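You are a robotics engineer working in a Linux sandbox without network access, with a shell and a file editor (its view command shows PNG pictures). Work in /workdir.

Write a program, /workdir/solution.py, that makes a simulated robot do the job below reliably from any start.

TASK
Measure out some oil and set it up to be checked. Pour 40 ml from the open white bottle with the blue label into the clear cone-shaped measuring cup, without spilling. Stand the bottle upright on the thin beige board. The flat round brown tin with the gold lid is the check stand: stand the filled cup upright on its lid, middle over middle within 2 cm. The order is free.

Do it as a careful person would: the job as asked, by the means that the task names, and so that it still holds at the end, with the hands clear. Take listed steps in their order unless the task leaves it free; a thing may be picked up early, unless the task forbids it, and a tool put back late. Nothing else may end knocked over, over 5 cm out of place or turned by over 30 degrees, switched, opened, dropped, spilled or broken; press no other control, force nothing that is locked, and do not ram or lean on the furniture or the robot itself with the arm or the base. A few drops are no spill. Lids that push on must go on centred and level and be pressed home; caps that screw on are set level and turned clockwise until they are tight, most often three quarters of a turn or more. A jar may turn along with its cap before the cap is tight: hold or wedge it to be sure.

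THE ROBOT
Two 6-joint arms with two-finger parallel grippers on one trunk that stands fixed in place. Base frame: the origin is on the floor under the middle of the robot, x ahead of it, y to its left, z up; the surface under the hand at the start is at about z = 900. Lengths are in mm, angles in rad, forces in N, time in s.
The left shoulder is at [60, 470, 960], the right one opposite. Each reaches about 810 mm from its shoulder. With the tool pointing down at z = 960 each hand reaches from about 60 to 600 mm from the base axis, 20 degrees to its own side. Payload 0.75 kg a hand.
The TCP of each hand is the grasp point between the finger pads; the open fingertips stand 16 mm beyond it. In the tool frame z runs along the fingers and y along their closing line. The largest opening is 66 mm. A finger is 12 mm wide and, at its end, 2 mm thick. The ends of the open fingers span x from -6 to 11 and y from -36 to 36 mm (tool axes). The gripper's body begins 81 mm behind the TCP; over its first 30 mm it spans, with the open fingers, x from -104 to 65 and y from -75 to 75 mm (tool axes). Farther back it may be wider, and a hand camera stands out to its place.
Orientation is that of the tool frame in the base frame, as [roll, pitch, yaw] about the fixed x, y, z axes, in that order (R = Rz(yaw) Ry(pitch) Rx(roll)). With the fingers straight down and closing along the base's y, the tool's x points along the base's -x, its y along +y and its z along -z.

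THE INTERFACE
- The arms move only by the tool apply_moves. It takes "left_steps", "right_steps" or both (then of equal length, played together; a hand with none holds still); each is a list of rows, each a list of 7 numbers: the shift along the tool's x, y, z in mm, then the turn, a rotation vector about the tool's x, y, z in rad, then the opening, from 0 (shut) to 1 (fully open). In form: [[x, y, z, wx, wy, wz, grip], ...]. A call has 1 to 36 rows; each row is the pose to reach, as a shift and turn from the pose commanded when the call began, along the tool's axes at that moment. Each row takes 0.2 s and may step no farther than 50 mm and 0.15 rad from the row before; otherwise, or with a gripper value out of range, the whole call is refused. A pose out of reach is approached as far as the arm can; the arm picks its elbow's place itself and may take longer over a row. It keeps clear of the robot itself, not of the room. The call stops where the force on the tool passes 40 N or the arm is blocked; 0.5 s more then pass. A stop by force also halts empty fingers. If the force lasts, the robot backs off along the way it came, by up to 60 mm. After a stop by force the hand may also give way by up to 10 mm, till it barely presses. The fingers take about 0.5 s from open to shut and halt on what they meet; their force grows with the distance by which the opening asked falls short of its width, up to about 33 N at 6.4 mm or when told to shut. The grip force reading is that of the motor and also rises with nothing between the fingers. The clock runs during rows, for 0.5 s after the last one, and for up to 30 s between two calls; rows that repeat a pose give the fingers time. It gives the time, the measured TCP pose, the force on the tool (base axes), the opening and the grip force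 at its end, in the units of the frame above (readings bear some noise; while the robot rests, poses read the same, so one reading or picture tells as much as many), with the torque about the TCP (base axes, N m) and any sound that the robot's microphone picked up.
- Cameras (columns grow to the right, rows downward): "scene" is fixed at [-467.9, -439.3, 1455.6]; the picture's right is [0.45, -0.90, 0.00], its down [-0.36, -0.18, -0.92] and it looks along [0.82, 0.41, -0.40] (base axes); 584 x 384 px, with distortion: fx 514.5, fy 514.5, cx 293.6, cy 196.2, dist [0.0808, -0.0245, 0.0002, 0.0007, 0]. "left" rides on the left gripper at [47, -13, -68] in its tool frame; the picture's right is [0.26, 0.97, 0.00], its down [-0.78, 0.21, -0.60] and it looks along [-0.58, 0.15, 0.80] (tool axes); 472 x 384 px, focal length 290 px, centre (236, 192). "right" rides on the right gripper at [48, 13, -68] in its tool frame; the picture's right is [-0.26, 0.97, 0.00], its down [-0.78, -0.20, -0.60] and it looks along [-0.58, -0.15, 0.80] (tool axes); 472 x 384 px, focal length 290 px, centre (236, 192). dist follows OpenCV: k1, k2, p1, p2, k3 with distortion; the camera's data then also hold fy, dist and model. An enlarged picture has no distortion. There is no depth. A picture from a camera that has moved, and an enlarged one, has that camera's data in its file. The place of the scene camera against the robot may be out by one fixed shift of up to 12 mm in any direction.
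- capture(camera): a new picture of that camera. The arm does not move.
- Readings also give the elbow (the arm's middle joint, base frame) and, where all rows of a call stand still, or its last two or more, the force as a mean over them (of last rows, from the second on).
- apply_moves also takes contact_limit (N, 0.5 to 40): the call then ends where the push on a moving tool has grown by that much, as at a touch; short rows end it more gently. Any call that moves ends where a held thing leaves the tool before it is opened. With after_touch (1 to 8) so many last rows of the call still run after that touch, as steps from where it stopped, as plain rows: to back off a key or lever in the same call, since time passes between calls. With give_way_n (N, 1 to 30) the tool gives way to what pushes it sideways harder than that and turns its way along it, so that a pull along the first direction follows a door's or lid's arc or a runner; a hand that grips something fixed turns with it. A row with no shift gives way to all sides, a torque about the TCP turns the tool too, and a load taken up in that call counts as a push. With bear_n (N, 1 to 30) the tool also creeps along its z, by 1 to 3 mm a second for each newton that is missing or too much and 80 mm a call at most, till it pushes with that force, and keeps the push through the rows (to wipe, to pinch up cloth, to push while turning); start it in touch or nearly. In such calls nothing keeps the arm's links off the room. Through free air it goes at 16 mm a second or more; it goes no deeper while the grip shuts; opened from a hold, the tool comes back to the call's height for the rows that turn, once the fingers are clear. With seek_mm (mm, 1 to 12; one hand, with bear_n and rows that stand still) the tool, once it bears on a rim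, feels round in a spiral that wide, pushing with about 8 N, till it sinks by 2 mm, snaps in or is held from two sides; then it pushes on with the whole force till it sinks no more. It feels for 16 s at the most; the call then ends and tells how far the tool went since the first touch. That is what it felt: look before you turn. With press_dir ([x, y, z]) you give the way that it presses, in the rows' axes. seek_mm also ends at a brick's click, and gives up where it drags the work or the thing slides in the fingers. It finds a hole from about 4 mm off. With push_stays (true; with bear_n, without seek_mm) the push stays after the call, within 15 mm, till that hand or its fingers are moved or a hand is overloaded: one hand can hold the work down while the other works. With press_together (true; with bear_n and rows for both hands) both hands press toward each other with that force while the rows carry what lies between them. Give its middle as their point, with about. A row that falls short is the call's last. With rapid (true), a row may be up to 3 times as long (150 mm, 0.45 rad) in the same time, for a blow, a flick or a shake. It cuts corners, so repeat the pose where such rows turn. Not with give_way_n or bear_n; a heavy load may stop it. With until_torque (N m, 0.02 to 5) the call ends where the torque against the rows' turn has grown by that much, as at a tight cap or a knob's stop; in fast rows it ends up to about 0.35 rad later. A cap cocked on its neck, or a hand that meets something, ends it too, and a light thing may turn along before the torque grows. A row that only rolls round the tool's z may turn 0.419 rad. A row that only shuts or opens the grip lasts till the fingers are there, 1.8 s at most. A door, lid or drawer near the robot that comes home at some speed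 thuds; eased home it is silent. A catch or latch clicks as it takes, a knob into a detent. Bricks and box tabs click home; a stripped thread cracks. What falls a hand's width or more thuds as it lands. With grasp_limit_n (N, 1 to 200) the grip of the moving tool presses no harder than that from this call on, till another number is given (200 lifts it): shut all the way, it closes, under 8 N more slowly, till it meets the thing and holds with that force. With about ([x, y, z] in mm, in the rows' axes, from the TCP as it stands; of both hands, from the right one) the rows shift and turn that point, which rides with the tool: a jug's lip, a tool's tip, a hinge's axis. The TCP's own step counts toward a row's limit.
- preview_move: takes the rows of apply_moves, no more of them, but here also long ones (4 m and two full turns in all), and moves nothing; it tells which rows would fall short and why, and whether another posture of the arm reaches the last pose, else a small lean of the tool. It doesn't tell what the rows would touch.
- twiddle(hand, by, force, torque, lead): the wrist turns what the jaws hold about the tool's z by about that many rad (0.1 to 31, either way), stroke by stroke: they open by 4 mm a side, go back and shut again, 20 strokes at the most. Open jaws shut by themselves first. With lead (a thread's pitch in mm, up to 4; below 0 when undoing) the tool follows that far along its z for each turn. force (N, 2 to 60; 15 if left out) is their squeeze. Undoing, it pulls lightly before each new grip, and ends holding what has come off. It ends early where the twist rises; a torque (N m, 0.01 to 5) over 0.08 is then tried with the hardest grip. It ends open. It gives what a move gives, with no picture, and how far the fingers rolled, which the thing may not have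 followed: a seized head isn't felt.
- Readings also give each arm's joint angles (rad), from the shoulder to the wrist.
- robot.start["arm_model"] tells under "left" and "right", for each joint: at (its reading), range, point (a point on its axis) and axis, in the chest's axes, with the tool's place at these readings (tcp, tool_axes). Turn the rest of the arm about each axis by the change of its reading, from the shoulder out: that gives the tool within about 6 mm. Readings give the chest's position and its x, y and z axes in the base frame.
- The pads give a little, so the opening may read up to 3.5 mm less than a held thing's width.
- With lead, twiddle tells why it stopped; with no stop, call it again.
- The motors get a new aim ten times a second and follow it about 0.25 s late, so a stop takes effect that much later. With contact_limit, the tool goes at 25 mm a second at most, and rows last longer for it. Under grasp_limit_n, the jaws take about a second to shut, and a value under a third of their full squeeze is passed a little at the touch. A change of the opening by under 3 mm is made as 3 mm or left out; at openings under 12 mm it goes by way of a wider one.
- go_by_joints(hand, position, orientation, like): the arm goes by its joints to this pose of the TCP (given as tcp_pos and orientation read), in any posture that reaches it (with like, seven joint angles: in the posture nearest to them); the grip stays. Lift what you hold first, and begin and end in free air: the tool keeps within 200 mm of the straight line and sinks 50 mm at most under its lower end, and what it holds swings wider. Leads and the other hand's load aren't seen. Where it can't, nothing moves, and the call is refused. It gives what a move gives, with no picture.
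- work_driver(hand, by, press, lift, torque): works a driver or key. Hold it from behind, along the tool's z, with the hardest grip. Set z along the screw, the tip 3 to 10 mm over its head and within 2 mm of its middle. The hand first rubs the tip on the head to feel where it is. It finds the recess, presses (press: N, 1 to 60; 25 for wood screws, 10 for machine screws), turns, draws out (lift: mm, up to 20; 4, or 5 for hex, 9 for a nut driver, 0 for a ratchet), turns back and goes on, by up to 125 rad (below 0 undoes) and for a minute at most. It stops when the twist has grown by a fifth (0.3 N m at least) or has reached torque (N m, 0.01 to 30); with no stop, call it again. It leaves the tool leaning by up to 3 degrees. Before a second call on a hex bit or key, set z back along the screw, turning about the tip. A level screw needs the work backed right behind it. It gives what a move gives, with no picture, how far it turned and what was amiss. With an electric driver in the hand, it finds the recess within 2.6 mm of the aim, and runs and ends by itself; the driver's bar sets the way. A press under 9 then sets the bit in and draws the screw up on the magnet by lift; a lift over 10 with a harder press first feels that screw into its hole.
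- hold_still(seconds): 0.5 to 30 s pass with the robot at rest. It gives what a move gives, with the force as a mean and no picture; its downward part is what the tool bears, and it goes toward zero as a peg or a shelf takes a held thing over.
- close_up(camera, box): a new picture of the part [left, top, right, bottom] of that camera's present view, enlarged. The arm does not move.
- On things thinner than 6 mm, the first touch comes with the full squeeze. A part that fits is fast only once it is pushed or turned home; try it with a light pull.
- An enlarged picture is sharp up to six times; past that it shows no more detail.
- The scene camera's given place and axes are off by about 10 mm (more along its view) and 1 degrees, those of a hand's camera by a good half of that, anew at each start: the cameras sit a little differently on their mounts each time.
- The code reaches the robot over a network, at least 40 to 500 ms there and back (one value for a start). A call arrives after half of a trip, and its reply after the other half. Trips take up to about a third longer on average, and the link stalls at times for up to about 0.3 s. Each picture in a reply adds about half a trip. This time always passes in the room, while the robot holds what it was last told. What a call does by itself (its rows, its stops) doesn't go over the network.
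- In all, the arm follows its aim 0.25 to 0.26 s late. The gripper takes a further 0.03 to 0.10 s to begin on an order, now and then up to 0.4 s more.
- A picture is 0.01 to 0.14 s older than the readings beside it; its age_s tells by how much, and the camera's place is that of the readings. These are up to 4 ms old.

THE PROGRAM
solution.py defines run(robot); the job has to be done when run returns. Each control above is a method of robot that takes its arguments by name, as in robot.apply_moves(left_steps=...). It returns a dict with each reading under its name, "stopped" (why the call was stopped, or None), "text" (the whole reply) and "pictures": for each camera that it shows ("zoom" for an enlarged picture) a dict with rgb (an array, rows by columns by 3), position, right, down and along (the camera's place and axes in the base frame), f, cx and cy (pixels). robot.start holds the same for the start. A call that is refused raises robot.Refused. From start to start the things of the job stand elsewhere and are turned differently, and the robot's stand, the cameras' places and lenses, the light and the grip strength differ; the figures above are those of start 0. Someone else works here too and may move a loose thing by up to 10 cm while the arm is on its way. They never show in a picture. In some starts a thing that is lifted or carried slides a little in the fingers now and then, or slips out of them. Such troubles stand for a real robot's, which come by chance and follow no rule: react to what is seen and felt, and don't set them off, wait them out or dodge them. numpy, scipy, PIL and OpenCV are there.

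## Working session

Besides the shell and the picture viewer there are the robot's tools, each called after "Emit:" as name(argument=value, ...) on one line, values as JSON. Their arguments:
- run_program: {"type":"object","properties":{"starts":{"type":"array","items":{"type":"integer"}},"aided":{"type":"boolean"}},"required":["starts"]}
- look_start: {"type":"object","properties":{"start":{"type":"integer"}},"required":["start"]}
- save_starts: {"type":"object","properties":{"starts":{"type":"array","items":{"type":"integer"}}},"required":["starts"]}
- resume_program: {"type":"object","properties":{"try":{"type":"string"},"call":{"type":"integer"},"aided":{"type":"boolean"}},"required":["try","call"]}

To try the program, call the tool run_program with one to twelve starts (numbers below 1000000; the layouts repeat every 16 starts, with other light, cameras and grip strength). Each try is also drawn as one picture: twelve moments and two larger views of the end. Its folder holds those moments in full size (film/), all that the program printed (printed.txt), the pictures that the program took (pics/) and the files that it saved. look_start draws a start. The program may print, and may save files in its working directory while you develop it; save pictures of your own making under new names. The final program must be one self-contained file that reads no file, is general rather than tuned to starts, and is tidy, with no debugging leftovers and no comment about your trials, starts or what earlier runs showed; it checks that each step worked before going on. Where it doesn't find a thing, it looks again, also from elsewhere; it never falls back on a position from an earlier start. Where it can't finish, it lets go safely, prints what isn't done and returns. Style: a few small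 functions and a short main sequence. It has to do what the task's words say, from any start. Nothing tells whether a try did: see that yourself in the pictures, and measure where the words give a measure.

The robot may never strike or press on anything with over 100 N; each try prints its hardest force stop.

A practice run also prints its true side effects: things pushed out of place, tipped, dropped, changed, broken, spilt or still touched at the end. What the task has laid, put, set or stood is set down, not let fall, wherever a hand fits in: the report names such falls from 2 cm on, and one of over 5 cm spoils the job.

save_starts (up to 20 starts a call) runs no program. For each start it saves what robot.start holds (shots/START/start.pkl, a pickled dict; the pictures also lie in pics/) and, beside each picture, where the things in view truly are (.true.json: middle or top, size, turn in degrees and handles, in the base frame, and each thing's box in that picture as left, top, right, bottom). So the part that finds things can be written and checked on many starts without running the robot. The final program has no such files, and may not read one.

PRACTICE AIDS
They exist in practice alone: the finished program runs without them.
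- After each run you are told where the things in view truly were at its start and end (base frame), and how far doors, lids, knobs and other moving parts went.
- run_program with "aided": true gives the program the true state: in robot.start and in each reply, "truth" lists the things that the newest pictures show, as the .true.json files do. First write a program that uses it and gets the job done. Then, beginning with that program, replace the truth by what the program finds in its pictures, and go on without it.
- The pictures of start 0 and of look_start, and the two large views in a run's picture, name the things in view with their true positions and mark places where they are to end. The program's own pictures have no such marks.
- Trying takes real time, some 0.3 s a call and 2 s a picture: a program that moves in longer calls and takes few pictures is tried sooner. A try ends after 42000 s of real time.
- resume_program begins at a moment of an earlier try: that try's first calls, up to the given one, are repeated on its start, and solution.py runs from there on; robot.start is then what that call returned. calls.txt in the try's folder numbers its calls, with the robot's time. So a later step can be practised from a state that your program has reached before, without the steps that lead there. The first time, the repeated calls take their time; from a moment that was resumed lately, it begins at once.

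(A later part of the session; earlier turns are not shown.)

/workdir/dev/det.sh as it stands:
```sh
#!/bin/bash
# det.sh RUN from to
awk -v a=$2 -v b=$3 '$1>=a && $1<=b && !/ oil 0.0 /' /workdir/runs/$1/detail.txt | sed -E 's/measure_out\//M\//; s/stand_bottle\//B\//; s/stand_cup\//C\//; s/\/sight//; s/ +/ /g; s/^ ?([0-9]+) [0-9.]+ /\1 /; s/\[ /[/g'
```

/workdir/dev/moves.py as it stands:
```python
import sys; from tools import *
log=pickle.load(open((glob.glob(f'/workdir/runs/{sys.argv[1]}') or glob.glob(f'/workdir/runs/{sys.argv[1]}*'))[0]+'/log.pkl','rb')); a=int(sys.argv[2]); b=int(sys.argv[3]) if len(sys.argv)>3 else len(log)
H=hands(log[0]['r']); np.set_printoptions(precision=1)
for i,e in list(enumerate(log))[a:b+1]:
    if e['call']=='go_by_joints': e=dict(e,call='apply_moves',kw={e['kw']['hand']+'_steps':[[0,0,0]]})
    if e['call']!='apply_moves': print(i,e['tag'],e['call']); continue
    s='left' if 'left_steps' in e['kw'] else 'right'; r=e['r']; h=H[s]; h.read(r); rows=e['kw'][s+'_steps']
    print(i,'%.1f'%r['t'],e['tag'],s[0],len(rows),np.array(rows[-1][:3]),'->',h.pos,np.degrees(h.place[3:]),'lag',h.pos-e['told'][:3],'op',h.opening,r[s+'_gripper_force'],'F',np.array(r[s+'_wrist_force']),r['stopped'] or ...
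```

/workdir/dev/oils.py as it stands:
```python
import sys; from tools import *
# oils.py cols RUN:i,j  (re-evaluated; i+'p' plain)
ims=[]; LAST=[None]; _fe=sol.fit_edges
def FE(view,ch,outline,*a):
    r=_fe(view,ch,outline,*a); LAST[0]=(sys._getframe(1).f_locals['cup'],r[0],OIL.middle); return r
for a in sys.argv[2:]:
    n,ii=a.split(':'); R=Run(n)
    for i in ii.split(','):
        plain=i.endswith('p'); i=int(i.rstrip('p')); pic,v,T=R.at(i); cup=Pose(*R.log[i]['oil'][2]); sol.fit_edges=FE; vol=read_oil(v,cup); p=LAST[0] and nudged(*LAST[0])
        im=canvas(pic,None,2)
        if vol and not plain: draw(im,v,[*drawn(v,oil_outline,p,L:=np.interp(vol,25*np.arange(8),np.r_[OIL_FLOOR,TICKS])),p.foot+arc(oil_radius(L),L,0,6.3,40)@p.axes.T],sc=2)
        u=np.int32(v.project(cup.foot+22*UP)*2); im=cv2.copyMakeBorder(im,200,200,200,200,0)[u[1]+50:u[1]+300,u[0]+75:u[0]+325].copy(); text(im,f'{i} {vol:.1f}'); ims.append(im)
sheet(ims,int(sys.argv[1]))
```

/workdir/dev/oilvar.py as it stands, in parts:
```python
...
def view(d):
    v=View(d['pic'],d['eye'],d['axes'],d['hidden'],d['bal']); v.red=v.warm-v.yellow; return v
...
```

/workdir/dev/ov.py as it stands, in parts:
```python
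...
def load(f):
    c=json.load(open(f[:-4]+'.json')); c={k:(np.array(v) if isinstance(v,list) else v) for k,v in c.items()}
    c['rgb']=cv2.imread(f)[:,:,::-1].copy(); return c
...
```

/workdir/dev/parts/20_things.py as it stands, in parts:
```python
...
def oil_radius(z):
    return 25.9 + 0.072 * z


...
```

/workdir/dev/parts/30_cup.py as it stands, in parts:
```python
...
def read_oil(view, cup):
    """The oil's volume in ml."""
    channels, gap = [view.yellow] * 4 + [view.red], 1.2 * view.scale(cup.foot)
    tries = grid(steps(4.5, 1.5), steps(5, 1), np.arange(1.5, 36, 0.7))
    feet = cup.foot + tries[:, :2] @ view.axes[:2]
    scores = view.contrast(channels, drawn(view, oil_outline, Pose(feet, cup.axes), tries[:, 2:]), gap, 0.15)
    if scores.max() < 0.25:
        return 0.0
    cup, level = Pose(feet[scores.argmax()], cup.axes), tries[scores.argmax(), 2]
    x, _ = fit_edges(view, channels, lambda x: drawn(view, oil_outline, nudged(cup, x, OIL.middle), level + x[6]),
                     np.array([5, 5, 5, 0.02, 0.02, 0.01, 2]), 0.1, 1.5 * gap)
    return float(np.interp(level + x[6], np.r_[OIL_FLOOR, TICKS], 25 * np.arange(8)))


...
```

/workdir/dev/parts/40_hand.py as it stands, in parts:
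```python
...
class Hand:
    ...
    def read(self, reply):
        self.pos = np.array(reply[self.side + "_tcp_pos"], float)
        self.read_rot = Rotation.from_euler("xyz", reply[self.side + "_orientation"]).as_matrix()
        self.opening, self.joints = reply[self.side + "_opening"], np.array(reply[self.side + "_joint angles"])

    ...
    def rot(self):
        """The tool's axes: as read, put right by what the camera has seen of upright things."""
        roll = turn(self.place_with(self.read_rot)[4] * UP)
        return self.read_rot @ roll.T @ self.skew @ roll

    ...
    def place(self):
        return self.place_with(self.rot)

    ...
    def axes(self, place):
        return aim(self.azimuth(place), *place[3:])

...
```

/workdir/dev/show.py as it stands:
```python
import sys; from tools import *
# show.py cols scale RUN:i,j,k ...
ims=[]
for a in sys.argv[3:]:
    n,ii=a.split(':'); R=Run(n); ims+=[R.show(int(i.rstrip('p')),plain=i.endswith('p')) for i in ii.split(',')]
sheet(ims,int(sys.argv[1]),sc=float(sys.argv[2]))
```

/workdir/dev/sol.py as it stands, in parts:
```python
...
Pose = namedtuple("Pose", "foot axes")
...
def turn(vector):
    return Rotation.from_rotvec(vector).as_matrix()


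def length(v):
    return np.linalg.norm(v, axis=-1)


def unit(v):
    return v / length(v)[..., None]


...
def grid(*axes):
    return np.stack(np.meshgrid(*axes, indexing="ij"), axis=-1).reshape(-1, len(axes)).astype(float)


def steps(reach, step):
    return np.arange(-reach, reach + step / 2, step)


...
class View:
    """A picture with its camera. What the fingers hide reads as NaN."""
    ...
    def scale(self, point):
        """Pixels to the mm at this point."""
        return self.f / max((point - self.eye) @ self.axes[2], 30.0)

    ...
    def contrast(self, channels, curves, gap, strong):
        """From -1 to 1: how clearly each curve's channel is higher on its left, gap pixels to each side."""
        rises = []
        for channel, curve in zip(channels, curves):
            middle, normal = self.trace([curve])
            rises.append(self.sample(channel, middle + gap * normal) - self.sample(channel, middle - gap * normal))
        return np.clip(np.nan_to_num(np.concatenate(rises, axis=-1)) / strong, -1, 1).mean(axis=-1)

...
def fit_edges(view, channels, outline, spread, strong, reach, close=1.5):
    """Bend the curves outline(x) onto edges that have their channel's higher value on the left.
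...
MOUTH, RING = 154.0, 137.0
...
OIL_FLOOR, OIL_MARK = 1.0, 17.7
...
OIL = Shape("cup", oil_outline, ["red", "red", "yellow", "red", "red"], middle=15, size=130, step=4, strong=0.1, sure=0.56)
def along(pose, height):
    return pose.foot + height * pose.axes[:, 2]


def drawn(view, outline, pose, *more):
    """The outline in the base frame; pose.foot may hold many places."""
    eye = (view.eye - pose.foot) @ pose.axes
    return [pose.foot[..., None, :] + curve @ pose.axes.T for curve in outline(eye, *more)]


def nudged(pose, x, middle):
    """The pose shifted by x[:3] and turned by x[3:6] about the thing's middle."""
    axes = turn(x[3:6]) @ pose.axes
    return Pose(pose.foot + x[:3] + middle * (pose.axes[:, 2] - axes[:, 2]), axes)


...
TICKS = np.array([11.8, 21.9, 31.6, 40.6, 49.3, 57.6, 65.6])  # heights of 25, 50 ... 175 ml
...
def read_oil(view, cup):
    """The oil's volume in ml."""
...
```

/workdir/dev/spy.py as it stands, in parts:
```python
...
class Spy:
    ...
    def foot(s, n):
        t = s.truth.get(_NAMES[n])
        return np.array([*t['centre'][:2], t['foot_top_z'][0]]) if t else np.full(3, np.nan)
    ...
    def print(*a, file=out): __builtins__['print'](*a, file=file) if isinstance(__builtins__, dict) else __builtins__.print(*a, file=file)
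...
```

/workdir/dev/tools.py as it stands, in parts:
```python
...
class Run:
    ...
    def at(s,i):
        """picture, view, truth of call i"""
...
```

```bash
cd /workdir/dev; cat > oilcmp.py <<'E'
from tools import *
from multiprocessing import Pool
S=pickle.load(open('oilall.pkl','rb'))
def ml(z): return float(np.interp(z, np.r_[OIL_FLOOR, TICKS], 25 * np.arange(8)))
def old(view,cup): return read_oil(view,cup),0
def deep(view, cup, g=1.2, D=12, rng=(4.5,5)):
    channels, gap = [view.yellow] * 4 + [view.red], g * view.scale(cup.foot)
    tries = grid(steps(rng[0], 1.5), steps(rng[1], 1), steps(D, D or 1), np.arange(1.5, 36, 0.7))
    feet = cup.foot + tries[:, :3] @ [*view.axes[:2], unit(cup.foot - view.eye)]
    scores = view.contrast(channels, drawn(view, oil_outline, Pose(feet, cup.axes), tries[:, 3:]), gap, 0.15)
    if scores.max() < 0.25:
        return 0.0,0
    cup, level = Pose(feet[scores.argmax()], cup.axes), tries[scores.argmax(), 3]
    x, sh = fit_edges(view, channels, lambda x: drawn(view, oil_outline, nudged(cup, x, OIL.middle), level + x[6]),
                     np.array([5, 5, 5, 0.02, 0.02, 0.01, 2]), 0.1, 1.5 * gap)
    return ml(level + x[6]),sh
def wide(view,cup): return deep(view,cup,2.2,0)
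def both(view,cup): return deep(view,cup,1.8,12)
V=[old,deep,wide,both]
def one(d):
    v=View(d['pic'],d['eye'],d['axes'],d['hidden'],d['bal']); o=[]
    for f in V:
        t=time.process_time(); o.append((*f(v,Pose(*d['cup'])),time.process_time()-t))
    return o
if __name__=='__main__':
    with Pool(2) as P: O=np.array(P.map(one,S))
    print('time',O[:,:,2].mean(0))
    np.set_printoptions(precision=1,linewidth=220)
    for n in sorted({d['run'] for d in S}):
        k=[j for j,d in enumerate(S) if d['run']==n and O[j,:,0].any()]
        print(n,''.join('R' if S[j]['rest'] else '.' for j in k))
        for m,f in enumerate(V): print('  ',f.__name__.ljust(5),' '.join('%4.1f'%x for x in O[k,m,0]),'| sh',' '.join('%.2f'%O[j,m,1] for j in k if S[j]['rest']))
E
python oilcmp.py
```

```text
time [0.1  0.18 0.1  0.18]
020_start13 ..............R
   old    8.0 12.6 14.8 18.9 26.0 32.2 35.0 34.7 35.5 36.8 37.3 37.8 37.6 44.1 44.5 | sh 0.00
   deep   8.3 13.0 15.1 19.2 26.3 32.8 35.5 35.1 36.2 37.5 37.7 38.2 38.3 43.8 45.2 | sh 0.94
   wide   8.0 12.5 14.8 18.8 25.8 32.1 34.9 34.7 35.5 36.6 37.2 37.4 37.5 42.4 44.4 | sh 0.94
   both   8.3 12.9 15.1 19.1 26.4 32.6 35.4 35.1 36.0 37.3 37.6 38.0 38.2 43.5 44.9 | sh 0.94
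020_start2 ...........R
   old    0.0  8.9 12.3 15.7 22.5 27.5 28.5 31.9 32.6 34.7 38.9 44.1 | sh 0.00
   deep  11.3  9.3 12.9 16.5 23.2 28.1 29.8 32.8 33.4 35.7 39.9 46.2 | sh 0.90
   wide  11.2  8.9 12.3 16.1 22.3 27.4 28.4 31.8 32.6 34.6 38.5 44.6 | sh 0.85
   both  11.2  9.3 12.9 16.1 23.3 28.0 29.3 32.6 33.5 35.8 40.0 46.4 | sh 0.90
020_start3 ........R
   old    8.2 10.0 13.4 23.6 22.4 23.7 27.6 34.0 40.1 | sh 0.00
   deep   8.6 10.4 13.8 24.1 22.9 24.4 28.2 35.0 40.9 | sh 0.94
   wide   8.2  9.9 13.5 23.5 22.3 23.6 27.5 33.9 40.1 | sh 0.93
   both   8.7 10.3 13.9 23.9 22.8 24.1 27.8 34.7 40.8 | sh 0.94
020_start7 ..........R
   old    7.8  8.6  9.2 13.1 16.1 25.7 32.1 33.0 34.4 40.0 40.7 | sh 0.00
   deep   8.2  9.0  9.6 13.5 16.1 26.1 32.8 33.6 35.0 40.7 41.4 | sh 0.88
   wide   7.8  8.7  9.3 13.1 16.3 25.6 31.9 33.1 34.3 39.7 40.5 | sh 0.94
   both   8.3  9.0  9.5 13.4 16.7 26.0 32.6 33.6 35.0 40.8 41.4 | sh 0.94
021_start0 .........R
   old    8.4 11.8 13.9 15.5 18.7 22.4 24.1 26.9 30.7 39.4 | sh 0.00
   deep   8.8 12.3 14.2 16.0 19.4 22.8 24.6 27.2 31.4 40.3 | sh 0.84
   wide   8.5 11.8 13.7 15.4 18.7 22.5 24.2 26.7 30.8 38.9 | sh 0.85
   both   8.7 12.4 14.5 16.0 19.2 22.9 24.8 27.3 31.4 40.1 | sh 0.85
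021_start4 ..........R
   old   11.2 11.3 11.2 14.7 18.1 20.6 22.7 27.3 29.4 33.0 41.0 | sh 0.00
   deep  13.8 11.3 11.2 14.7 18.1 21.3 23.2 28.2 29.4 34.1 41.0 | sh 0.90
   wide  10.8 11.3 11.2 14.7 18.4 20.4 22.6 27.3 29.3 32.7 40.5 | sh 0.85
   both  14.1 11.9 11.1 14.7 18.0 21.3 23.1 28.5 30.1 34.5 41.9 | sh 0.91
021_start5 .........RR
   old    6.3 11.3 13.7 16.2 16.8 20.0 24.4 28.0 32.5 38.3 39.3 | sh 0.00 0.00
   deep   8.7 11.7 14.1 16.5 17.3 20.2 25.3 28.7 33.0 39.0 40.5 | sh 0.87 0.90
   wide   6.5 11.3 13.9 16.0 16.7 19.8 24.6 28.1 32.6 38.2 39.3 | sh 0.88 0.91
   both   8.4 11.8 13.9 16.6 17.2 20.1 25.1 28.5 33.1 39.2 40.5 | sh 0.88 0.91
021_start6 .........RR
   old    7.1 10.6 14.7 14.6 16.2 21.4 25.6 25.9 29.3 37.5 39.1 | sh 0.00 0.00
   deep   7.4 11.1 15.1 15.1 16.6 22.0 26.0 26.8 30.0 38.0 39.8 | sh 0.94 0.96
   wide   7.2 10.6 14.6 14.4 16.1 21.3 25.5 26.1 29.4 37.3 38.9 | sh 0.90 0.93
   both   7.5 11.0 15.1 15.0 16.6 21.8 26.2 26.7 29.7 38.0 39.7 | sh 0.94 0.96
022_start0 ..........R
   old    6.8 10.5 11.0 13.3 16.1 21.5 26.4 27.2 28.2 32.5 41.4 | sh 0.00
   deep   6.9 10.8 11.2 13.8 16.4 22.1 26.7 27.8 29.0 33.0 42.0 | sh 0.87
   wide   6.7 10.5 10.9 13.4 16.0 21.8 26.3 27.2 28.0 32.3 40.9 | sh 0.84
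   both   7.0 10.8 11.3 13.7 16.3 22.2 26.6 27.7 29.0 33.2 41.7 | sh 0.82
022_start11 ..........RRRR
   old    8.3 10.8 13.5 15.7 17.8 20.9 25.6 28.0 29.3 33.5 33.7 36.8 31.7 39.9 | sh 0.00 0.00 0.00 0.00
   deep   9.0 11.2 14.0 16.3 18.3 21.5 26.2 28.7 31.7 34.4 41.7 43.8 44.4 47.3 | sh 0.93 0.93 0.87 0.90
   wide   8.3 10.8 13.6 15.8 17.9 21.0 25.4 28.0 30.5 33.4 40.4 42.2 43.0 45.7 | sh 0.93 0.90 0.93 0.90
   both   8.9 11.2 14.0 16.2 18.3 21.4 25.9 28.6 31.3 34.0 41.3 43.5 44.3 47.1 | sh 0.93 0.93 0.87 0.90
022_start8 ........RRRR
   old   11.7 10.1 11.5 14.6 18.6 19.0 24.5 28.6 36.3 36.7 38.7 39.5 | sh 0.00 0.00 0.00 0.00
   deep  11.7 10.1 11.5 14.6 18.6 19.0 25.4 28.6 37.2 37.7 40.0 40.8 | sh 0.90 0.91 0.88 0.93
   wide  11.4 10.0 11.6 14.5 18.6 19.0 24.2 28.1 36.1 36.5 38.1 39.3 | sh 0.88 0.91 0.88 0.87
   both  15.3 10.4 12.0 15.2 19.3 19.5 25.3 28.1 36.9 37.7 39.8 40.8 | sh 0.90 0.91 0.88 0.93
022_start9 ........RRRR
   old    6.8  9.7 12.0 17.4 17.6 20.0 23.2 27.7 36.1 37.0 39.0 39.5 | sh 0.00 0.00 0.00 0.00
   deep   7.1 10.0 12.5 18.0 18.1 20.4 23.7 28.5 36.9 37.9 40.1 40.4 | sh 0.91 0.91 0.96 0.88
   wide   6.8  9.8 12.0 17.5 17.7 20.1 23.3 27.7 35.9 37.1 39.1 39.4 | sh 0.94 0.90 0.87 0.94
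   both   7.3 10.0 12.7 18.0 18.2 20.5 23.5 28.5 36.8 37.9 40.2 40.3 | sh 0.90 0.90 0.96 0.90
024_start10 .........RRRRR
   old    6.8  9.3 12.6 14.1 19.0 22.4 26.3 29.0 31.0 28.5 19.5 22.0 26.1 50.1 | sh 0.00 0.00 0.00 0.00 0.00
   deep   7.4  9.6 13.0 14.5 19.3 23.1 27.2 29.8 31.7 40.3 41.7 45.2 47.7 51.2 | sh 0.90 0.93 0.94 0.90 0.90
   wide   6.7  9.3 12.6 14.2 19.0 22.4 26.3 29.1 30.7 39.4 40.6 44.0 46.6 50.0 | sh 0.87 0.94 0.91 0.88 0.91
   both   7.3  9.5 12.8 14.6 19.2 22.9 27.0 29.4 31.6 40.3 41.5 44.9 47.3 51.3 | sh 0.93 0.94 0.93 0.91 0.88
024_start12 
   old    | sh 
   deep   | sh 
   wide   | sh 
   both   | sh 
024_start14 .RRRRRRRRRRR
   old   19.3 14.9 18.3 19.5 24.0 27.0 28.3 31.0 34.8 35.9 38.1 39.6 | sh 0.00 0.00 0.00 0.00 0.00 0.00 0.00 0.00 0.00 0.00 0.00
   deep  12.0 14.7 17.9 19.1 23.4 26.3 27.6 30.4 33.8 35.2 37.4 38.6 | sh 0.76 0.78 0.76 0.76 0.75 0.76 0.76 0.76 0.79 0.79 0.78
   wide   2.5 15.1 18.4 19.7 24.0 27.1 28.4 31.1 34.8 35.9 38.2 39.6 | sh 0.76 0.79 0.76 0.75 0.75 0.76 0.76 0.76 0.78 0.79 0.76
   both  23.6 14.8 17.9 19.1 23.4 26.4 27.6 30.3 33.7 35.1 37.3 38.4 | sh 0.76 0.78 0.76 0.76 0.76 0.76 0.75 0.76 0.76 0.79 0.78
024_start15 .........RR
   old    9.8 10.7 12.6 16.2 19.3 22.4 25.7 28.2 32.3 38.4 41.4 | sh 0.00 0.00
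   deep  13.7 11.0 12.6 16.8 19.3 22.8 26.1 29.0 33.3 39.6 42.1 | sh 0.90 0.81
   wide   9.7 10.5 12.3 16.1 19.2 22.2 25.7 28.2 32.2 38.3 41.1 | sh 0.90 0.81
   both  11.9 11.1 13.0 16.5 19.8 22.9 25.7 28.8 33.4 39.6 42.2 | sh 0.88 0.81
024_start26 ..........R
   old    6.3  8.8 10.7 13.2 17.3 22.4 26.1 26.9 29.4 33.3 40.8 | sh 0.00
   deep   6.3  8.8 10.7 13.2 17.3 22.4 26.1 26.9 30.2 34.2 42.0 | sh 0.90
   wide   6.1  8.8 10.7 13.2 17.5 22.3 26.1 26.9 29.4 33.0 40.8 | sh 0.87
   both   7.2  8.8 11.0 13.6 17.9 22.8 26.6 27.5 30.4 34.2 41.6 | sh 0.88
```

```bash
cd /workdir/dev; cat > t.py <<'E'
from oilcmp import *
for d in S:
    if not d['rest'] or d['run']<'021': continue
    view=View(d['pic'],d['eye'],d['axes'],d['hidden'],d['bal']); cup=Pose(*d['cup'])
    channels, gap = [view.yellow] * 4 + [view.red], 2.2 * view.scale(cup.foot)
    tries = grid(steps(4.5, 1.5), steps(5, 1), np.arange(1.5, 36, 0.7))
    feet = cup.foot + tries[:, :2] @ view.axes[:2]
    scores = view.contrast(channels, drawn(view, oil_outline, Pose(feet, cup.axes), tries[:, 2:]), gap, 0.15)
    c, level = Pose(feet[scores.argmax()], cup.axes), tries[scores.argmax(), 2]
    x, sh = fit_edges(view, channels, lambda x: drawn(view, oil_outline, nudged(c, x, OIL.middle), level + x[6]), np.array([30, 30, 30, 0.02, 0.02, 0.01, 3]), 0.1, 1.5 * gap)
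    p=nudged(c,x,OIL.middle); ray=cup.foot-view.eye
    print(d['run'],d['i'],'%.1f'%ml(level+x[6]),'sh %.2f'%sh,'score %.2f'%scores.max(),'depth %.1f%%'%(100*(p.foot-cup.foot)@ray/(ray@ray)),tries[scores.argmax()],np.degrees(x[3:5]))
E
python t.py | awk 'NR==1||$1!=p{print}{p=$1}'; python oils.py 4 024_start14:$(python -c "
import pickle;print(','.join([str(d['i']) for d in pickle.load(open('oilall.pkl','rb')) if d['run']=='024_start14' and d['vol']][i] for i in (0,1,5,-1)))")
```

```text
021_start0 159 40.9 sh 0.84 score 0.80 depth 6.2% [-1.5  3.  10.6] [0.46 1.63]
021_start4 184 41.1 sh 0.87 score 0.83 depth 2.1% [-1.5  0.  14.1] [-1.03 -3.13]
021_start5 159 39.0 sh 0.90 score 0.87 depth 4.4% [ 0.   3.  12.7] [-0.29 -0.78]
021_start6 155 38.1 sh 0.94 score 0.86 depth 4.9% [ 0.   4.  12.7] [1.27 0.91]
022_start0 157 42.2 sh 0.87 score 0.76 depth 6.0% [-1.5  4.   9.9] [1.78 1.27]
022_start11 155 42.0 sh 0.93 score 0.80 depth 6.7% [-3.   5.   9.9] [0.13 0.42]
022_start8 154 36.7 sh 0.90 score 0.87 depth 2.6% [ 0.   0.  12.7] [-0.51 -0.97]
022_start9 162 37.3 sh 0.93 score 0.87 depth 6.1% [ 0.   5.  10.6] [1.48 0.55]
024_start10 219 40.6 sh 0.88 score 0.85 depth 6.0% [ 0.   2.  13.4] [1.4  0.62]
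024_start14 143 14.5 sh 0.72 score 0.74 depth -6.2% [ 0.  0. 12.] [-0.8  -0.04]
024_start15 158 38.7 sh 0.88 score 0.84 depth 1.3% [-1.5  2.  12. ] [-1.31 -1.22]
024_start26 384 41.3 sh 0.87 score 0.89 depth 1.0% [ 0.   5.  15.5] [-0.61 -1.67]
```

View /workdir/dev/v.png

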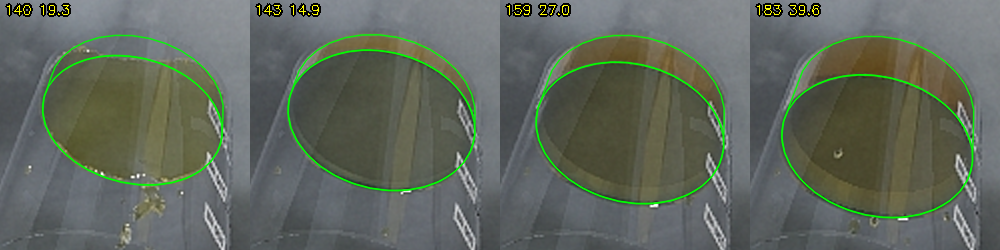

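```bash
cd /workdir/dev; cat > t.py <<'E'
from oilcmp import *
seen=set(); rows=[]
for d in S[::-1]:
    if not d['rest'] or d['run'] in seen: continue
    seen.add(d['run'])
    R=Run(d['run']); pic,view,T=R.at(d['i']); tcp=R.H['left'].pos; cup=Pose(*d['cup'])
    channels, gap = [view.yellow] * 4 + [view.red], 1.8 * view.scale(cup.foot)
    tries = grid(steps(4.5, 1.5), steps(5, 1), steps(12,12), np.arange(1.5, 36, 0.7))
    feet = cup.foot + tries[:, :3] @ [*view.axes[:2], unit(cup.foot - view.eye)]
    scores = view.contrast(channels, drawn(view, oil_outline, Pose(feet, cup.axes), tries[:, 3:]), gap, 0.15)
    c, level = Pose(feet[scores.argmax()], cup.axes), tries[scores.argmax(), 3]
    x, sh = fit_edges(view, channels, lambda x: drawn(view, oil_outline, nudged(c, x, OIL.middle), level + x[6]), np.array([30, 30, 30, 0.02, 0.02, 0.01, 3]), 0.1, 1.5 * gap)
    p=nudged(c,x,OIL.middle); t=foot(T,'cup'); D=length(t-view.eye)
    rows.append([length(cup.foot-tcp)-length(t-tcp),length(p.foot-tcp)-length(t-tcp)])
    print(d['run'],'%.1f'%ml(level+x[6]),'D %.0f'%D,'cup %.1f oil %.1f'%tuple(rows[-1]), 'z', cup.foot[2].round(1), p.foot[2].round(1))
print(np.mean(rows,0),np.std(rows,0))
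E
python t.py
```

```text
024_start26 41.2 D 330 cup 3.0 oil 5.0 z 893.9 895.2
024_start15 41.8 D 327 cup 3.2 oil 9.4 z 898.6 894.4
024_start14 38.2 D 321 cup 15.5 oil -1.4 z 889.4 903.5
024_start10 52.1 D 337 cup -7.4 oil 12.9 z 895.7 879.9
022_start9 41.3 D 341 cup -9.0 oil 14.5 z 894.2 877.7
022_start8 40.2 D 335 cup 0.3 oil 8.0 z 901.8 895.4
022_start11 48.0 D 340 cup -10.6 oil 13.9 z 899.9 881.9
022_start0 42.5 D 348 cup -15.4 oil 5.4 z 897.8 881.9
021_start6 39.9 D 353 cup -11.1 oil 5.5 z 897.0 885.7
021_start5 40.8 D 335 cup -8.9 oil 7.8 z 903.7 892.5
021_start4 41.4 D 326 cup -1.9 oil 5.2 z 908.1 902.6
021_start0 40.8 D 347 cup -13.2 oil 7.1 z 898.7 883.3
020_start7 41.7 D 350 cup -3.5 oil 12.7 z 895.7 884.9
020_start3 40.8 D 341 cup -8.1 oil 4.6 z 898.0 888.9
020_start2 47.3 D 340 cup -7.7 oil 17.6 z 898.4 880.6
020_start13 44.9 D 337 cup -5.3 oil 2.8 z 899.0 893.1
[-5.   8.2] [7.46 4.84]
```

```bash
cd /workdir/dev; python - <<'E'
import re
p='parts/20_things.py'; s=open(p).read()
s=s.replace("return 25.9 + 0.072 * z","return 25.3 + 0.07 * z"); open(p,'w').write(s)
p='parts/30_cup.py'; s=open(p).read()
s=s.replace("""[view.red], 1.2 * view.scale(cup.foot)
    tries = grid(steps(4.5, 1.5), steps(5, 1), np.arange(1.5, 36, 0.7))
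    feet = cup.foot + tries[:, :2] @ view.axes[:2]
    scores = view.contrast(channels, drawn(view, oil_outline, Pose(feet, cup.axes), tries[:, 2:]), gap, 0.15)""",
"""[view.red], 1.8 * view.scale(cup.foot)
    tries = grid(steps(6, 2), steps(7.5, 1.5), steps(15, 15), np.arange(1.5, 36, 1))
    feet = cup.foot + tries[:, :3] @ [*view.axes[:2], unit(cup.foot - view.eye)]
    scores = view.contrast(channels, drawn(view, oil_outline, Pose(feet, cup.axes), tries[:, 3:]), gap, 0.15)""")
s=s.replace("tries[scores.argmax(), 2]","tries[scores.argmax(), 3]").replace("np.array([5, 5, 5, 0.02, 0.02, 0.01, 2]), 0.1, 1.5 * gap)","np.array([8, 8, 8, 0.02, 0.02, 0.01, 3]), 0.1, 1.5 * gap)")
open(p,'w').write(s)
E
./build.sh dev/spy.py; cat > t.py <<'E'
from tools import *
from multiprocessing import Pool
S=pickle.load(open('oilall.pkl','rb'))
def one(d):
    v=View(d['pic'],d['eye'],d['axes'],d['hidden'],d['bal']); cup=Pose(*d['cup']); r=np.random.default_rng(d['i']); o=[read_oil(v,cup)]
    for k in range(4 if d['rest'] else 0):
        o.append(read_oil(v,Pose(cup.foot+r.uniform(-1,1,3)*[4,4,14]@[*v.axes[:2],unit(cup.foot-v.eye)],turn(r.normal(size=3)*.02)@cup.axes)))
    return o
with Pool(2) as P: O=P.map(one,S)
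for n in sorted({d['run'] for d in S}):
    print(n,' '.join('%.1f'%o[0]+(' [%.1f..%.1f]'%(min(o),max(o)) if d['rest'] else '') for d,o in zip(S,O) if d['run']==n and (o[0] or d['vol'])))
E
time python t.py
```

```text
020_start13 8.2 12.7 14.8 18.8 25.7 31.7 34.8 34.3 35.3 36.8 36.9 37.3 37.7 42.3 44.0 [43.7..44.0]
020_start2 11.4 9.4 12.6 16.3 23.3 27.5 29.5 32.5 33.3 35.5 40.0 46.1 [45.6..46.3]
020_start3 8.7 10.2 13.6 23.7 22.2 23.8 27.6 34.2 40.1 [39.6..40.3]
020_start7 8.4 8.9 9.4 13.1 16.3 25.8 32.3 33.7 34.3 39.2 40.7 [40.5..40.8]
021_start0 8.9 12.1 14.4 15.7 19.2 22.3 24.2 26.7 31.0 40.2 [39.4..40.7]
021_start4 17.2 11.2 11.0 14.5 18.0 20.3 22.3 27.2 29.0 32.4 40.3 [39.8..40.7]
021_start5 10.8 11.3 13.7 16.2 17.1 19.9 24.8 28.0 32.6 38.3 [37.9..38.5] 39.8 [39.1..39.8]
021_start6 7.4 11.2 15.0 14.9 16.6 21.5 25.6 26.3 29.7 37.4 [37.2..37.6] 39.1 [38.9..39.6]
022_start0 7.2 10.9 11.0 13.7 16.2 22.1 26.2 27.2 28.9 33.4 41.8 [41.2..43.4]
022_start11 9.3 11.1 14.0 16.1 18.2 21.6 26.0 28.4 31.3 33.7 41.1 [40.8..41.4] 43.1 [42.7..43.9] 43.9 [43.4..44.3] 46.8 [46.3..47.5]
022_start8 15.5 9.9 11.5 14.4 18.4 18.7 24.1 27.7 35.8 [35.5..36.2] 36.2 [36.2..36.7] 38.7 [38.4..39.3] 39.1 [38.6..39.5]
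022_start9 7.4 9.9 12.4 17.9 18.0 20.3 23.5 28.2 36.8 [36.2..37.5] 37.5 [37.4..38.0] 40.5 [39.0..40.7] 40.3 [39.9..41.1]
024_start10 7.5 9.5 12.6 14.3 19.1 22.8 26.6 29.4 31.3 39.9 [39.4..40.2] 41.1 [41.0..41.6] 44.5 [44.2..44.8] 47.4 [46.6..47.8] 51.0 [49.8..51.8]
024_start12 
024_start14 2.2 14.2 [13.7..14.3] 17.4 [17.3..17.5] 18.5 [18.3..18.8] 22.8 [22.5..22.9] 25.7 [25.3..25.9] 26.8 [26.3..27.0] 29.5 [29.5..29.9] 32.8 [32.5..33.7] 34.2 [32.6..34.9] 36.5 [36.3..37.1] 37.4 [36.9..37.9]
024_start15 11.6 10.4 12.2 16.4 18.9 21.8 25.4 27.4 32.5 37.7 [37.7..38.2] 41.1 [40.5..41.6]
024_start26 0.0 8.5 10.4 12.9 16.9 21.8 25.7 26.3 28.4 32.3 40.0 [40.0..40.8]
real	0m33.520s
user	1m2.641s
sys	0m1.443s
```

```bash
cd /workdir/dev; ./det.sh 024_start12 55 140 | cut -c1-130; cat ../runs/024_start12/printed.txt
```

```text
55 M/pour neck 0.80 [572.4 -42.5 961. ] err [42.4 -33.5 42. ] tilt 46.6
55 COURSE [4.5 10.2 0.5] roll -48.1
58 M/pour/trickle neck 0.81 [564.8 -3.6 960.7] err [43.8 -32.6 42.7] tilt 47.1
58 COURSE [-0. -0.4 2.1] roll -48.1
60 M/pour/trickle neck 0.81 [565.4 -3.6 962.2] err [44.4 -32.6 43.2] tilt 48.1
60 COURSE [0.1 -0.9 1.7] roll -49.0
62 M/pour/trickle neck 0.81 [566.7 -4.1 963.8] err [45.7 -33.1 43.8] tilt 49.3
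62 COURSE [0.1 -1. 1.7] roll -50.1
64 M/pour/trickle neck 0.83 [567.2 -3.4 965.2] err [46.2 -33.4 44.2] tilt 50.3
64 COURSE [0.7 -1.8 1.6] roll -50.9
66 M/pour/trickle neck 0.83 [569. -4.8 966.7] err [47. -33.8 44.7] tilt 51.4
66 COURSE [-0.4 -1.1 1.2] roll -52.2
68 M/pour/trickle neck 0.81 [569.5 -4.1 967.4] err [47.5 -34.1 45.4] tilt 52.3
68 COURSE [0.1 -1.8 1.7] roll -52.9
70 M/pour/trickle neck 0.81 [570. -3.5 968.8] err [48. -33.5 45.8] tilt 53.3
70 COURSE [0.5 -2.4 1.4] roll -54.0
72 M/pour/trickle neck 0.81 [571.2 -4.9 969. ] err [48.2 -33.9 46. ] tilt 54.0
72 COURSE [-0.5 -1.3 1.5] roll -55.0
74 M/pour/trickle neck 0.81 [571.9 -5. 970.2] err [49.9 -35. 46.2] tilt 55.1
74 COURSE [-0.3 -1.6 1.8] roll -56.1
76 M/pour/trickle neck 0.83 [572.1 -4.8 971.1] err [50.1 -34.8 47.1] tilt 56.0
76 COURSE [-0. -2.1 1.9] roll -57.0
78 M/pour/trickle neck 0.81 [573.1 -6.2 972.3] err [50.1 -35.2 47.3] tilt 57.0
78 COURSE [-0.4 -1.3 1.8] roll -58.1
80 M/pour/trickle neck 0.84 [573.1 -5.2 972.7] err [51.1 -35.2 46.7] tilt 57.4
80 COURSE [0.1 -2. 1.9] roll -58.6
82 M/pour/trickle neck 0.84 [573.4 -6.2 975.6] err [50.4 -36.2 48.6] tilt 59.3
82 COURSE [0.8 -2.7 1.9] roll -60.0
84 M/pour/trickle neck 0.86 [573.6 -6.2 976.8] err [51.6 -37.2 49.8] tilt 60.3
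84 COURSE [1.2 -3.1 1.9] roll -60.9
86 M/pour/trickle neck 0.84 [573.1 -5.4 977.4] err [52.1 -36.4 49.4] tilt 60.9
86 COURSE [2.1 -3.6 1.9] roll -61.9
88 M/pour/trickle neck 0.88 [574. -7.2 978.8] err [51. -37.2 49.8] tilt 62.2
88 COURSE [1.2 -3.1 1.8] roll -63.3
90 M/pour/trickle neck 0.88 [574.7 -7.9 979.1] err [51.7 -37.9 50.1] tilt 62.7
90 COURSE [0.8 -2.6 2. ] roll -63.9
92 M/pour/trickle neck 0.84 [574.9 -7.4 980.8] err [51.9 -37.4 49.8] tilt 63.7
92 COURSE [1.1 -3.1 1.4] roll -65.2
94 M/pour/trickle neck 0.84 [574.9 -7.2 981.5] err [51.9 -38.2 49.5] tilt 64.5
94 COURSE [1.4 -3.5 1.4] roll -66.2
96 M/pour/trickle neck 0.86 [576.4 -8. 982. ] err [52.4 -38. 49. ] tilt 65.1
96 COURSE [0.1 -2.5 1.1] roll -66.8
98 M/pour/trickle neck 0.83 [575.9 -7.3 982.6] err [52.9 -38.3 49.6] tilt 66.0
98 COURSE [1. -3.1 1.4] roll -68.0
100 M/pour/trickle neck 0.84 [576.2 -8.3 982.8] err [52.2 -38.3 48.8] tilt 66.4
100 COURSE [0.9 -2.9 2. ] roll -68.7
102 M/pour/trickle neck 0.86 [576.9 -7.2 984.1] err [53.9 -38.2 48.1] tilt 67.5
102 COURSE [1.1 -3.3 1.9] roll -70.0
104 M/pour/trickle neck 0.83 [577.7 -8.9 984.6] err [53.7 -38.9 48.6] tilt 68.3
104 COURSE [0.2 -2.4 2.2] roll -71.0
106 M/pour/trickle neck 0.81 [578.1 -8.3 986.2] err [54.1 -39.3 48.2] tilt 69.2
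106 COURSE [0.5 -2.7 1.6] roll -72.2
108 M/pour/trickle neck 0.83 [578.5 -6.9 986.3] err [55.5 -37.9 47.3] tilt 69.8
108 COURSE [1. -3. 2.4] roll -72.7
110 M/pour/trickle neck 0.83 [580.1 -8.4 988. ] err [56.1 -39.4 48. ] tilt 70.9
110 COURSE [-0.5 -2.2 1.7] roll -74.3
112 M/pour/trickle neck 0.83 [579.9 -7.1 988.7] err [56.9 -38.1 47.7] tilt 71.7
112 COURSE [0.5 -2.7 2.1] roll -74.9
114 M/pour/trickle neck 0.45 [526.4 12.8 1006.7] err [2.4 -17.2 64.7] tilt 70.6
114 COURSE [38.6 -42.6 -19.7] roll -75.8
116 M/pour/trickle neck 0.52 [548.9 -22.2 998.3] err [3.9 -28.2 60.3] tilt 70.8
116 COURSE [12.5 -11.4 -12.1] roll -77.0
118 M/pour/trickle neck 0.47 [575.9 14.2 1031.8] err [22.9 15.2 95.8] tilt 83.2
118 COURSE [15.8 -16.9 -14.7] roll -78.3
120 M/pour/trickle neck 0.50 [582.5 2.3 1025.4] err [20.5 12.3 97.4] tilt 83.7
120 COURSE [7.9 -7.9 -8. ] roll -79.1
122 M/pour/trickle neck 0.50 [568.9 -12.9 1042. ] err [1.9 2.1 118. ] tilt 90.2
122 COURSE [11.8 -9.6 -8.2] roll -80.0
124 M/pour/trickle neck 0.56 [572.7 -17.4 1041.3] err [-0.3 4.6 122.3] tilt 91.7
124 COURSE [7.7 -5. -4.8] roll -81.1
126 M/pour/trickle neck 0.55 [574.5 -17.3 1040.6] err [-1.5 7.7 126.6] tilt 92.8
126 COURSE [6.8 -3.4 -2.1] roll -82.0
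128 M/pour/trickle neck 0.55 [570.8 -23.1 1041.9] err [-9.2 4.9 129.9] tilt 93.9
128 COURSE [6.1 -3.1 -1.5] roll -82.7
130 M/pour/trickle neck 0.27 [572.8 -33.1 987.7] err [-11.2 -3.1 73.7] tilt 83.4
132 Trouble: the bottle's mouth is not to be seen.
132 Trouble: the bottle's mouth is not to be seen.
189 Trouble: the bottle is not to be seen.
227 Trouble: the bottle is not to be seen.
267 Trouble: the bottle is not to be seen.
307 Trouble: the bottle is not to be seen.
347 Trouble: the bottle is not to be seen.
387 Trouble: the bottle is not to be seen.
425 Trouble: the bottle is not to be seen.
433 Not done: pour 40 ml of oil into the cup.
433 Not done: stand the bottle on the board.
433 Not done: stand the cup on the tin.
```

```bash
cd /workdir/dev; python show.py 3 0.75 024_start12:112,114,116,120,126,130; python moves.py 024_start12 110 140 | cut -c1-200
```

```text
110 measure_out/pour/trickle close_up
111 125.9 measure_out/pour/trickle/steer r 1 [0. 0. 0.] -> [ 527.3   35.  1002.8] [ 13.6 -67.9] lag [  0.1  -0.3 -18.9] op 53.9 28.8 F [-0.8  1.2  0. ]  
112 measure_out/pour/trickle close_up
113 127.7 measure_out/pour/trickle/steer r 1 [0. 0. 0.] -> [ 527.6   34.7 1002.2] [ 13.7 -68.7] lag [  0.4  -0.6 -19.5] op 53.9 29.4 F [ 1.  -0.3 -0.7]  
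114 measure_out/pour/trickle close_up
115 129.6 measure_out/pour/trickle/steer r 2 [36.5 -0.8 -0.6] -> [549.3  10.5 997. ] [ 13.4 -70. ] lag [ -1.    0.7 -12.9] op 53.9 29.1 F [2.8 4.9 2.9]  
116 measure_out/pour/trickle close_up
117 131.3 measure_out/pour/trickle/steer r 1 [11.9  3.2  2.1] -> [556.9   3.9 993.4] [ 13.1 -71.2] lag [-0.9  1.  -9.2] op 53.9 28.8 F [-1.6 -1.8  2.7]  
118 measure_out/pour/trickle close_up
119 133.0 measure_out/pour/trickle/steer r 1 [15.9  3.7  1.7] -> [565.9  -5.6 984.2] [ 12.8 -72. ] lag [-1.4  1.6 -9.6] op 53.9 28.2 F [2.4 2.7 3.6]  
120 measure_out/pour/trickle close_up
121 135.0 measure_out/pour/trickle/steer r 1 [7.8 2.4 1.3] -> [570.5 -10.9 979.2] [ 13.  -72.9] lag [-1.6  1.1 -9.8] op 53.9 28.4 F [2.3 2.  4.3]  
122 measure_out/pour/trickle close_up
123 136.7 measure_out/pour/trickle/steer r 1 [9.9 1.8 2.4] -> [576.8 -17.4 972.7] [ 13.1 -74. ] lag [ -2.3   0.3 -11.3] op 53.9 29.0 F [-3.4 -2.5  2.8]  
124 measure_out/pour/trickle close_up
125 138.6 measure_out/pour/trickle/steer r 1 [5.8 1.  2.1] -> [579.7 -20.7 967. ] [ 13.5 -74.9] lag [ -4.    0.  -14.1] op 53.9 29.1 F [-7.2 -6.1  3. ]  
126 measure_out/pour/trickle close_up
127 140.4 measure_out/pour/trickle/steer r 1 [ 4.3 -0.2  2. ] -> [583.8 -23.4 963.4] [ 13.8 -75.7] lag [ -4.   -0.6 -16.4] op 53.9 28.6 F [-15.8 -12.3   1.9]  
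128 measure_out/pour/trickle close_up
129 142.1 measure_out/pour/trickle/steer r 1 [ 3.8 -0.4  1.7] -> [587.6 -25.6 963.1] [ 13.6 -76.8] lag [ -3.9  -1.  -15.8] op 53.9 28.8 F [-15.3 -11.9   0.3]  
130 measure_out/pour/trickle close_up
131 145.4 measure_out/pour r 9 [0. 0. 0.] -> [596.9 -29.8 985. ] [ 10.7 -44.7] lag [ 5.4 -5.2  6.1] op 54.2 28.9 F [-0.3 -4.6  9.7]  
132 148.9 measure_out/pour/go r 13 [-13.8  -5.4 -37.1] -> [570.2 -46.3 998.1] [14.2 10.6] lag [ 7.4 -3.8 -2.1] op 54.2 29.3 F [10.7  7.7  4.2]  
133 150.0 let_go/release/squeeze l 1 [0. 0. 0.] -> [ 321.7  192.1 1104.2] [63.8 -0.7] lag [ 0.3 -0.7 -7. ] op 66.1 0.1 F [ 0.  -2.  -0.1]  
134 152.5 let_go/release/go l 8 [ 58.    0.6 -51.1] -> [ 273.   243.9 1123.4] [63.6 -0.6] lag [ 3.  -3.5 -6.6] op 66.1 0.0 F [  6.3 -10.3   6.7]  
135 153.7 let_go/release/go l 1 [-12.2  -0.1 -23.6] -> [ 269.6  247.5 1148.8] [63.6 -0.6] lag [-0.4  0.1 -7.8] op 66.1 0.0 F [ -4.8   3.3 -10.1]  
136 155.8 let_go/rest/swing l 1 [0 0 0] -> [ 313.   469.1 1170.7] [70.5  0.1] lag [ 3.  -1.  -9.3] op 66.1 0.1 F [ 1.1 -0.3 -9.1]  
137 157.0 let_go/carry/go r 2 [-22.5   4.7  -6. ] -> [568.4 -47.2 999. ] [16.6 11.5] lag [  5.6  -4.7 -24.9] op 53.9 28.4 F [ 5.7  0.3 -4.6]  
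138 158.3 let_go/carry/go r 2 [-22.2   4.1  -3.8] -> [ 566.6  -42.2 1002.8] [16.5 10.8] lag [  2.   -0.6 -43.9] op 53.9 28.7 F [  0.9  -1.  -11.6]  
139 159.6 let_go/carry/go r 2 [-19.3  -1.9  -3.9] -> [ 569.8  -43.8 1017.7] [14.8 10.6] lag [  1.6   1.9 -48. ] op 53.9 29.0 F [ 2.   1.5 -9.4]  
140 163.1 let_go/carry/go r 13 [  27.6   -5.3 -183.7] -> [ 429.5 -163.1 1048.4] [12.1  7.2] lag [  3.9   1.7 -21.4] op 53.9 29.3 F [13.3  8.9 -5.5]  
```

View /workdir/dev/v.png

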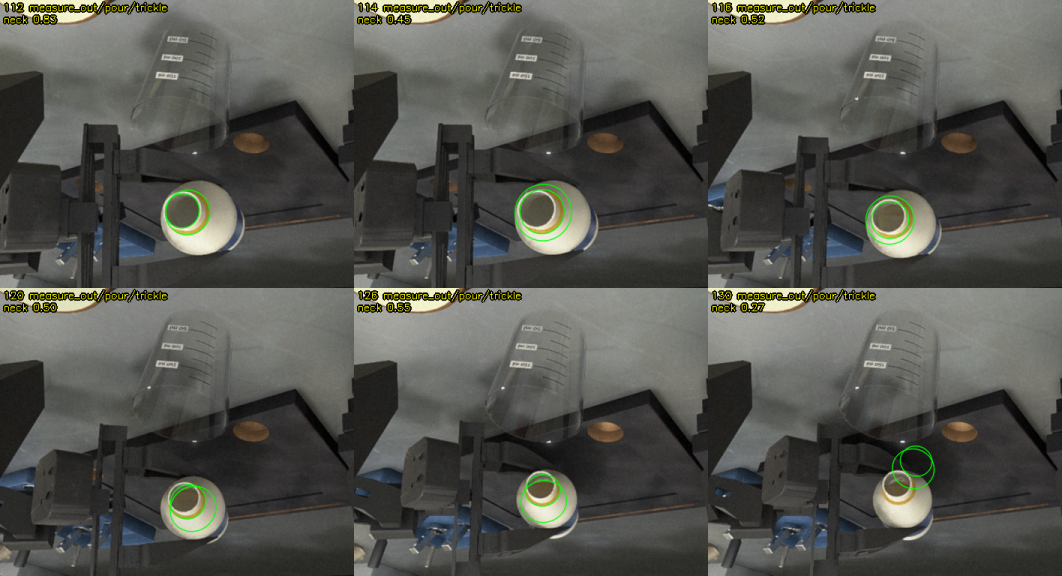

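```bash
cd /workdir/dev; ./det.sh 024_start26 132 143 | cut -c1-130; cat > neckall.py <<'E'
from tools import *
out=[]
for d in sorted(glob.glob('/workdir/runs/02[0124]_start*')):
    n=d.split('/')[-1]; R=Run(n)
    for i,e in enumerate(R.log):
        f=[x for x in e.get('fits',[]) if x[0]=='neck']
        if not f or 'miss' not in e: continue
        pic,v,T=R.at(i); h=R.hand; p=Pose(*f[0][1])
        hidden=[h.pos+q@h.rot.T for q in h.fingers if h.grip==1]
        r=R.H['right']
        out.append(dict(run=n,i=i,tag=e['tag'],pic=pic,eye=v.eye,axes=v.axes,hidden=hidden,bal=h.balance,fit=p,share=f[0][2],ought=along(p,MOUTH)+e['miss'][:3],rot=r.rot.copy(),pos=r.pos.copy(),roll=np.degrees(r.place[4])))
pickle.dump(out,open('neckall.pkl','wb')); print(len(out))
for n in sorted({d['run'] for d in out}):
    s=np.array([d['share'] for d in out if d['run']==n]); print(n,len(s),np.sort(s)[:6],np.median(s))
E
python neckall.py; python show.py 3 0.75 024_start26:135,137,139,141
```

```text
133 M/pour/trickle neck 0.95 [553.6 -100.6 970. ] err [41.6 -29.6 22. ] tilt 56.8
133 COURSE [1. -2.7 -4.3] roll -64.1
135 M/pour/trickle neck 0.94 [555.1 -101.8 970.4] err [42.1 -29.8 22.4] tilt 57.5
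135 COURSE [0.2 -1.7 -3.8] roll -64.8
137 M/pour/trickle neck 0.94 [554.7 -101.3 971.7] err [41.7 -30.3 22.7] tilt 58.5
137 COURSE [0.7 -3.5 -4. ] roll -65.9
139 M/pour/trickle neck 0.69 [550.8 -96.8 983.1] err [38.8 -25.8 32.1] tilt 62.6
139 COURSE [9.1 -10.2 -7.1] roll -67.0
141 M/pour/trickle neck 0.23 [522.3 -76.2 1004.9] err [5.3 -0.2 51.9] tilt 65.4
930
020_start13 57 [0.75 0.83 0.83 0.83 0.83 0.83] 0.84375
020_start2 57 [0.75 0.81 0.81 0.81 0.81 0.83] 0.828125
020_start3 50 [0.75 0.78 0.8  0.8  0.8  0.8 ] 0.8125
020_start7 53 [0.8  0.8  0.81 0.81 0.81 0.81] 0.828125
021_start0 52 [0.42 0.73 0.78 0.81 0.81 0.81] 0.84375
021_start4 52 [0.75 0.8  0.8  0.8  0.8  0.8 ] 0.8125
021_start5 55 [0.75 0.81 0.83 0.83 0.83 0.84] 0.90625
021_start6 53 [0.75 0.81 0.83 0.83 0.83 0.83] 0.84375
022_start0 52 [0.42 0.77 0.8  0.81 0.81 0.81] 0.84375
022_start11 54 [0.73 0.78 0.78 0.81 0.81 0.81] 0.859375
022_start8 53 [0.77 0.78 0.8  0.8  0.8  0.8 ] 0.8125
022_start9 56 [0.77 0.78 0.81 0.81 0.81 0.81] 0.828125
024_start10 60 [0.77 0.77 0.8  0.81 0.81 0.81] 0.828125
024_start12 38 [0.45 0.47 0.5  0.5  0.52 0.55] 0.8203125
024_start14 55 [0.78 0.81 0.81 0.81 0.81 0.81] 0.828125
024_start15 53 [0.78 0.83 0.84 0.84 0.84 0.86] 0.890625
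024_start26 80 [0.69 0.73 0.77 0.78 0.8  0.81] 0.859375
```

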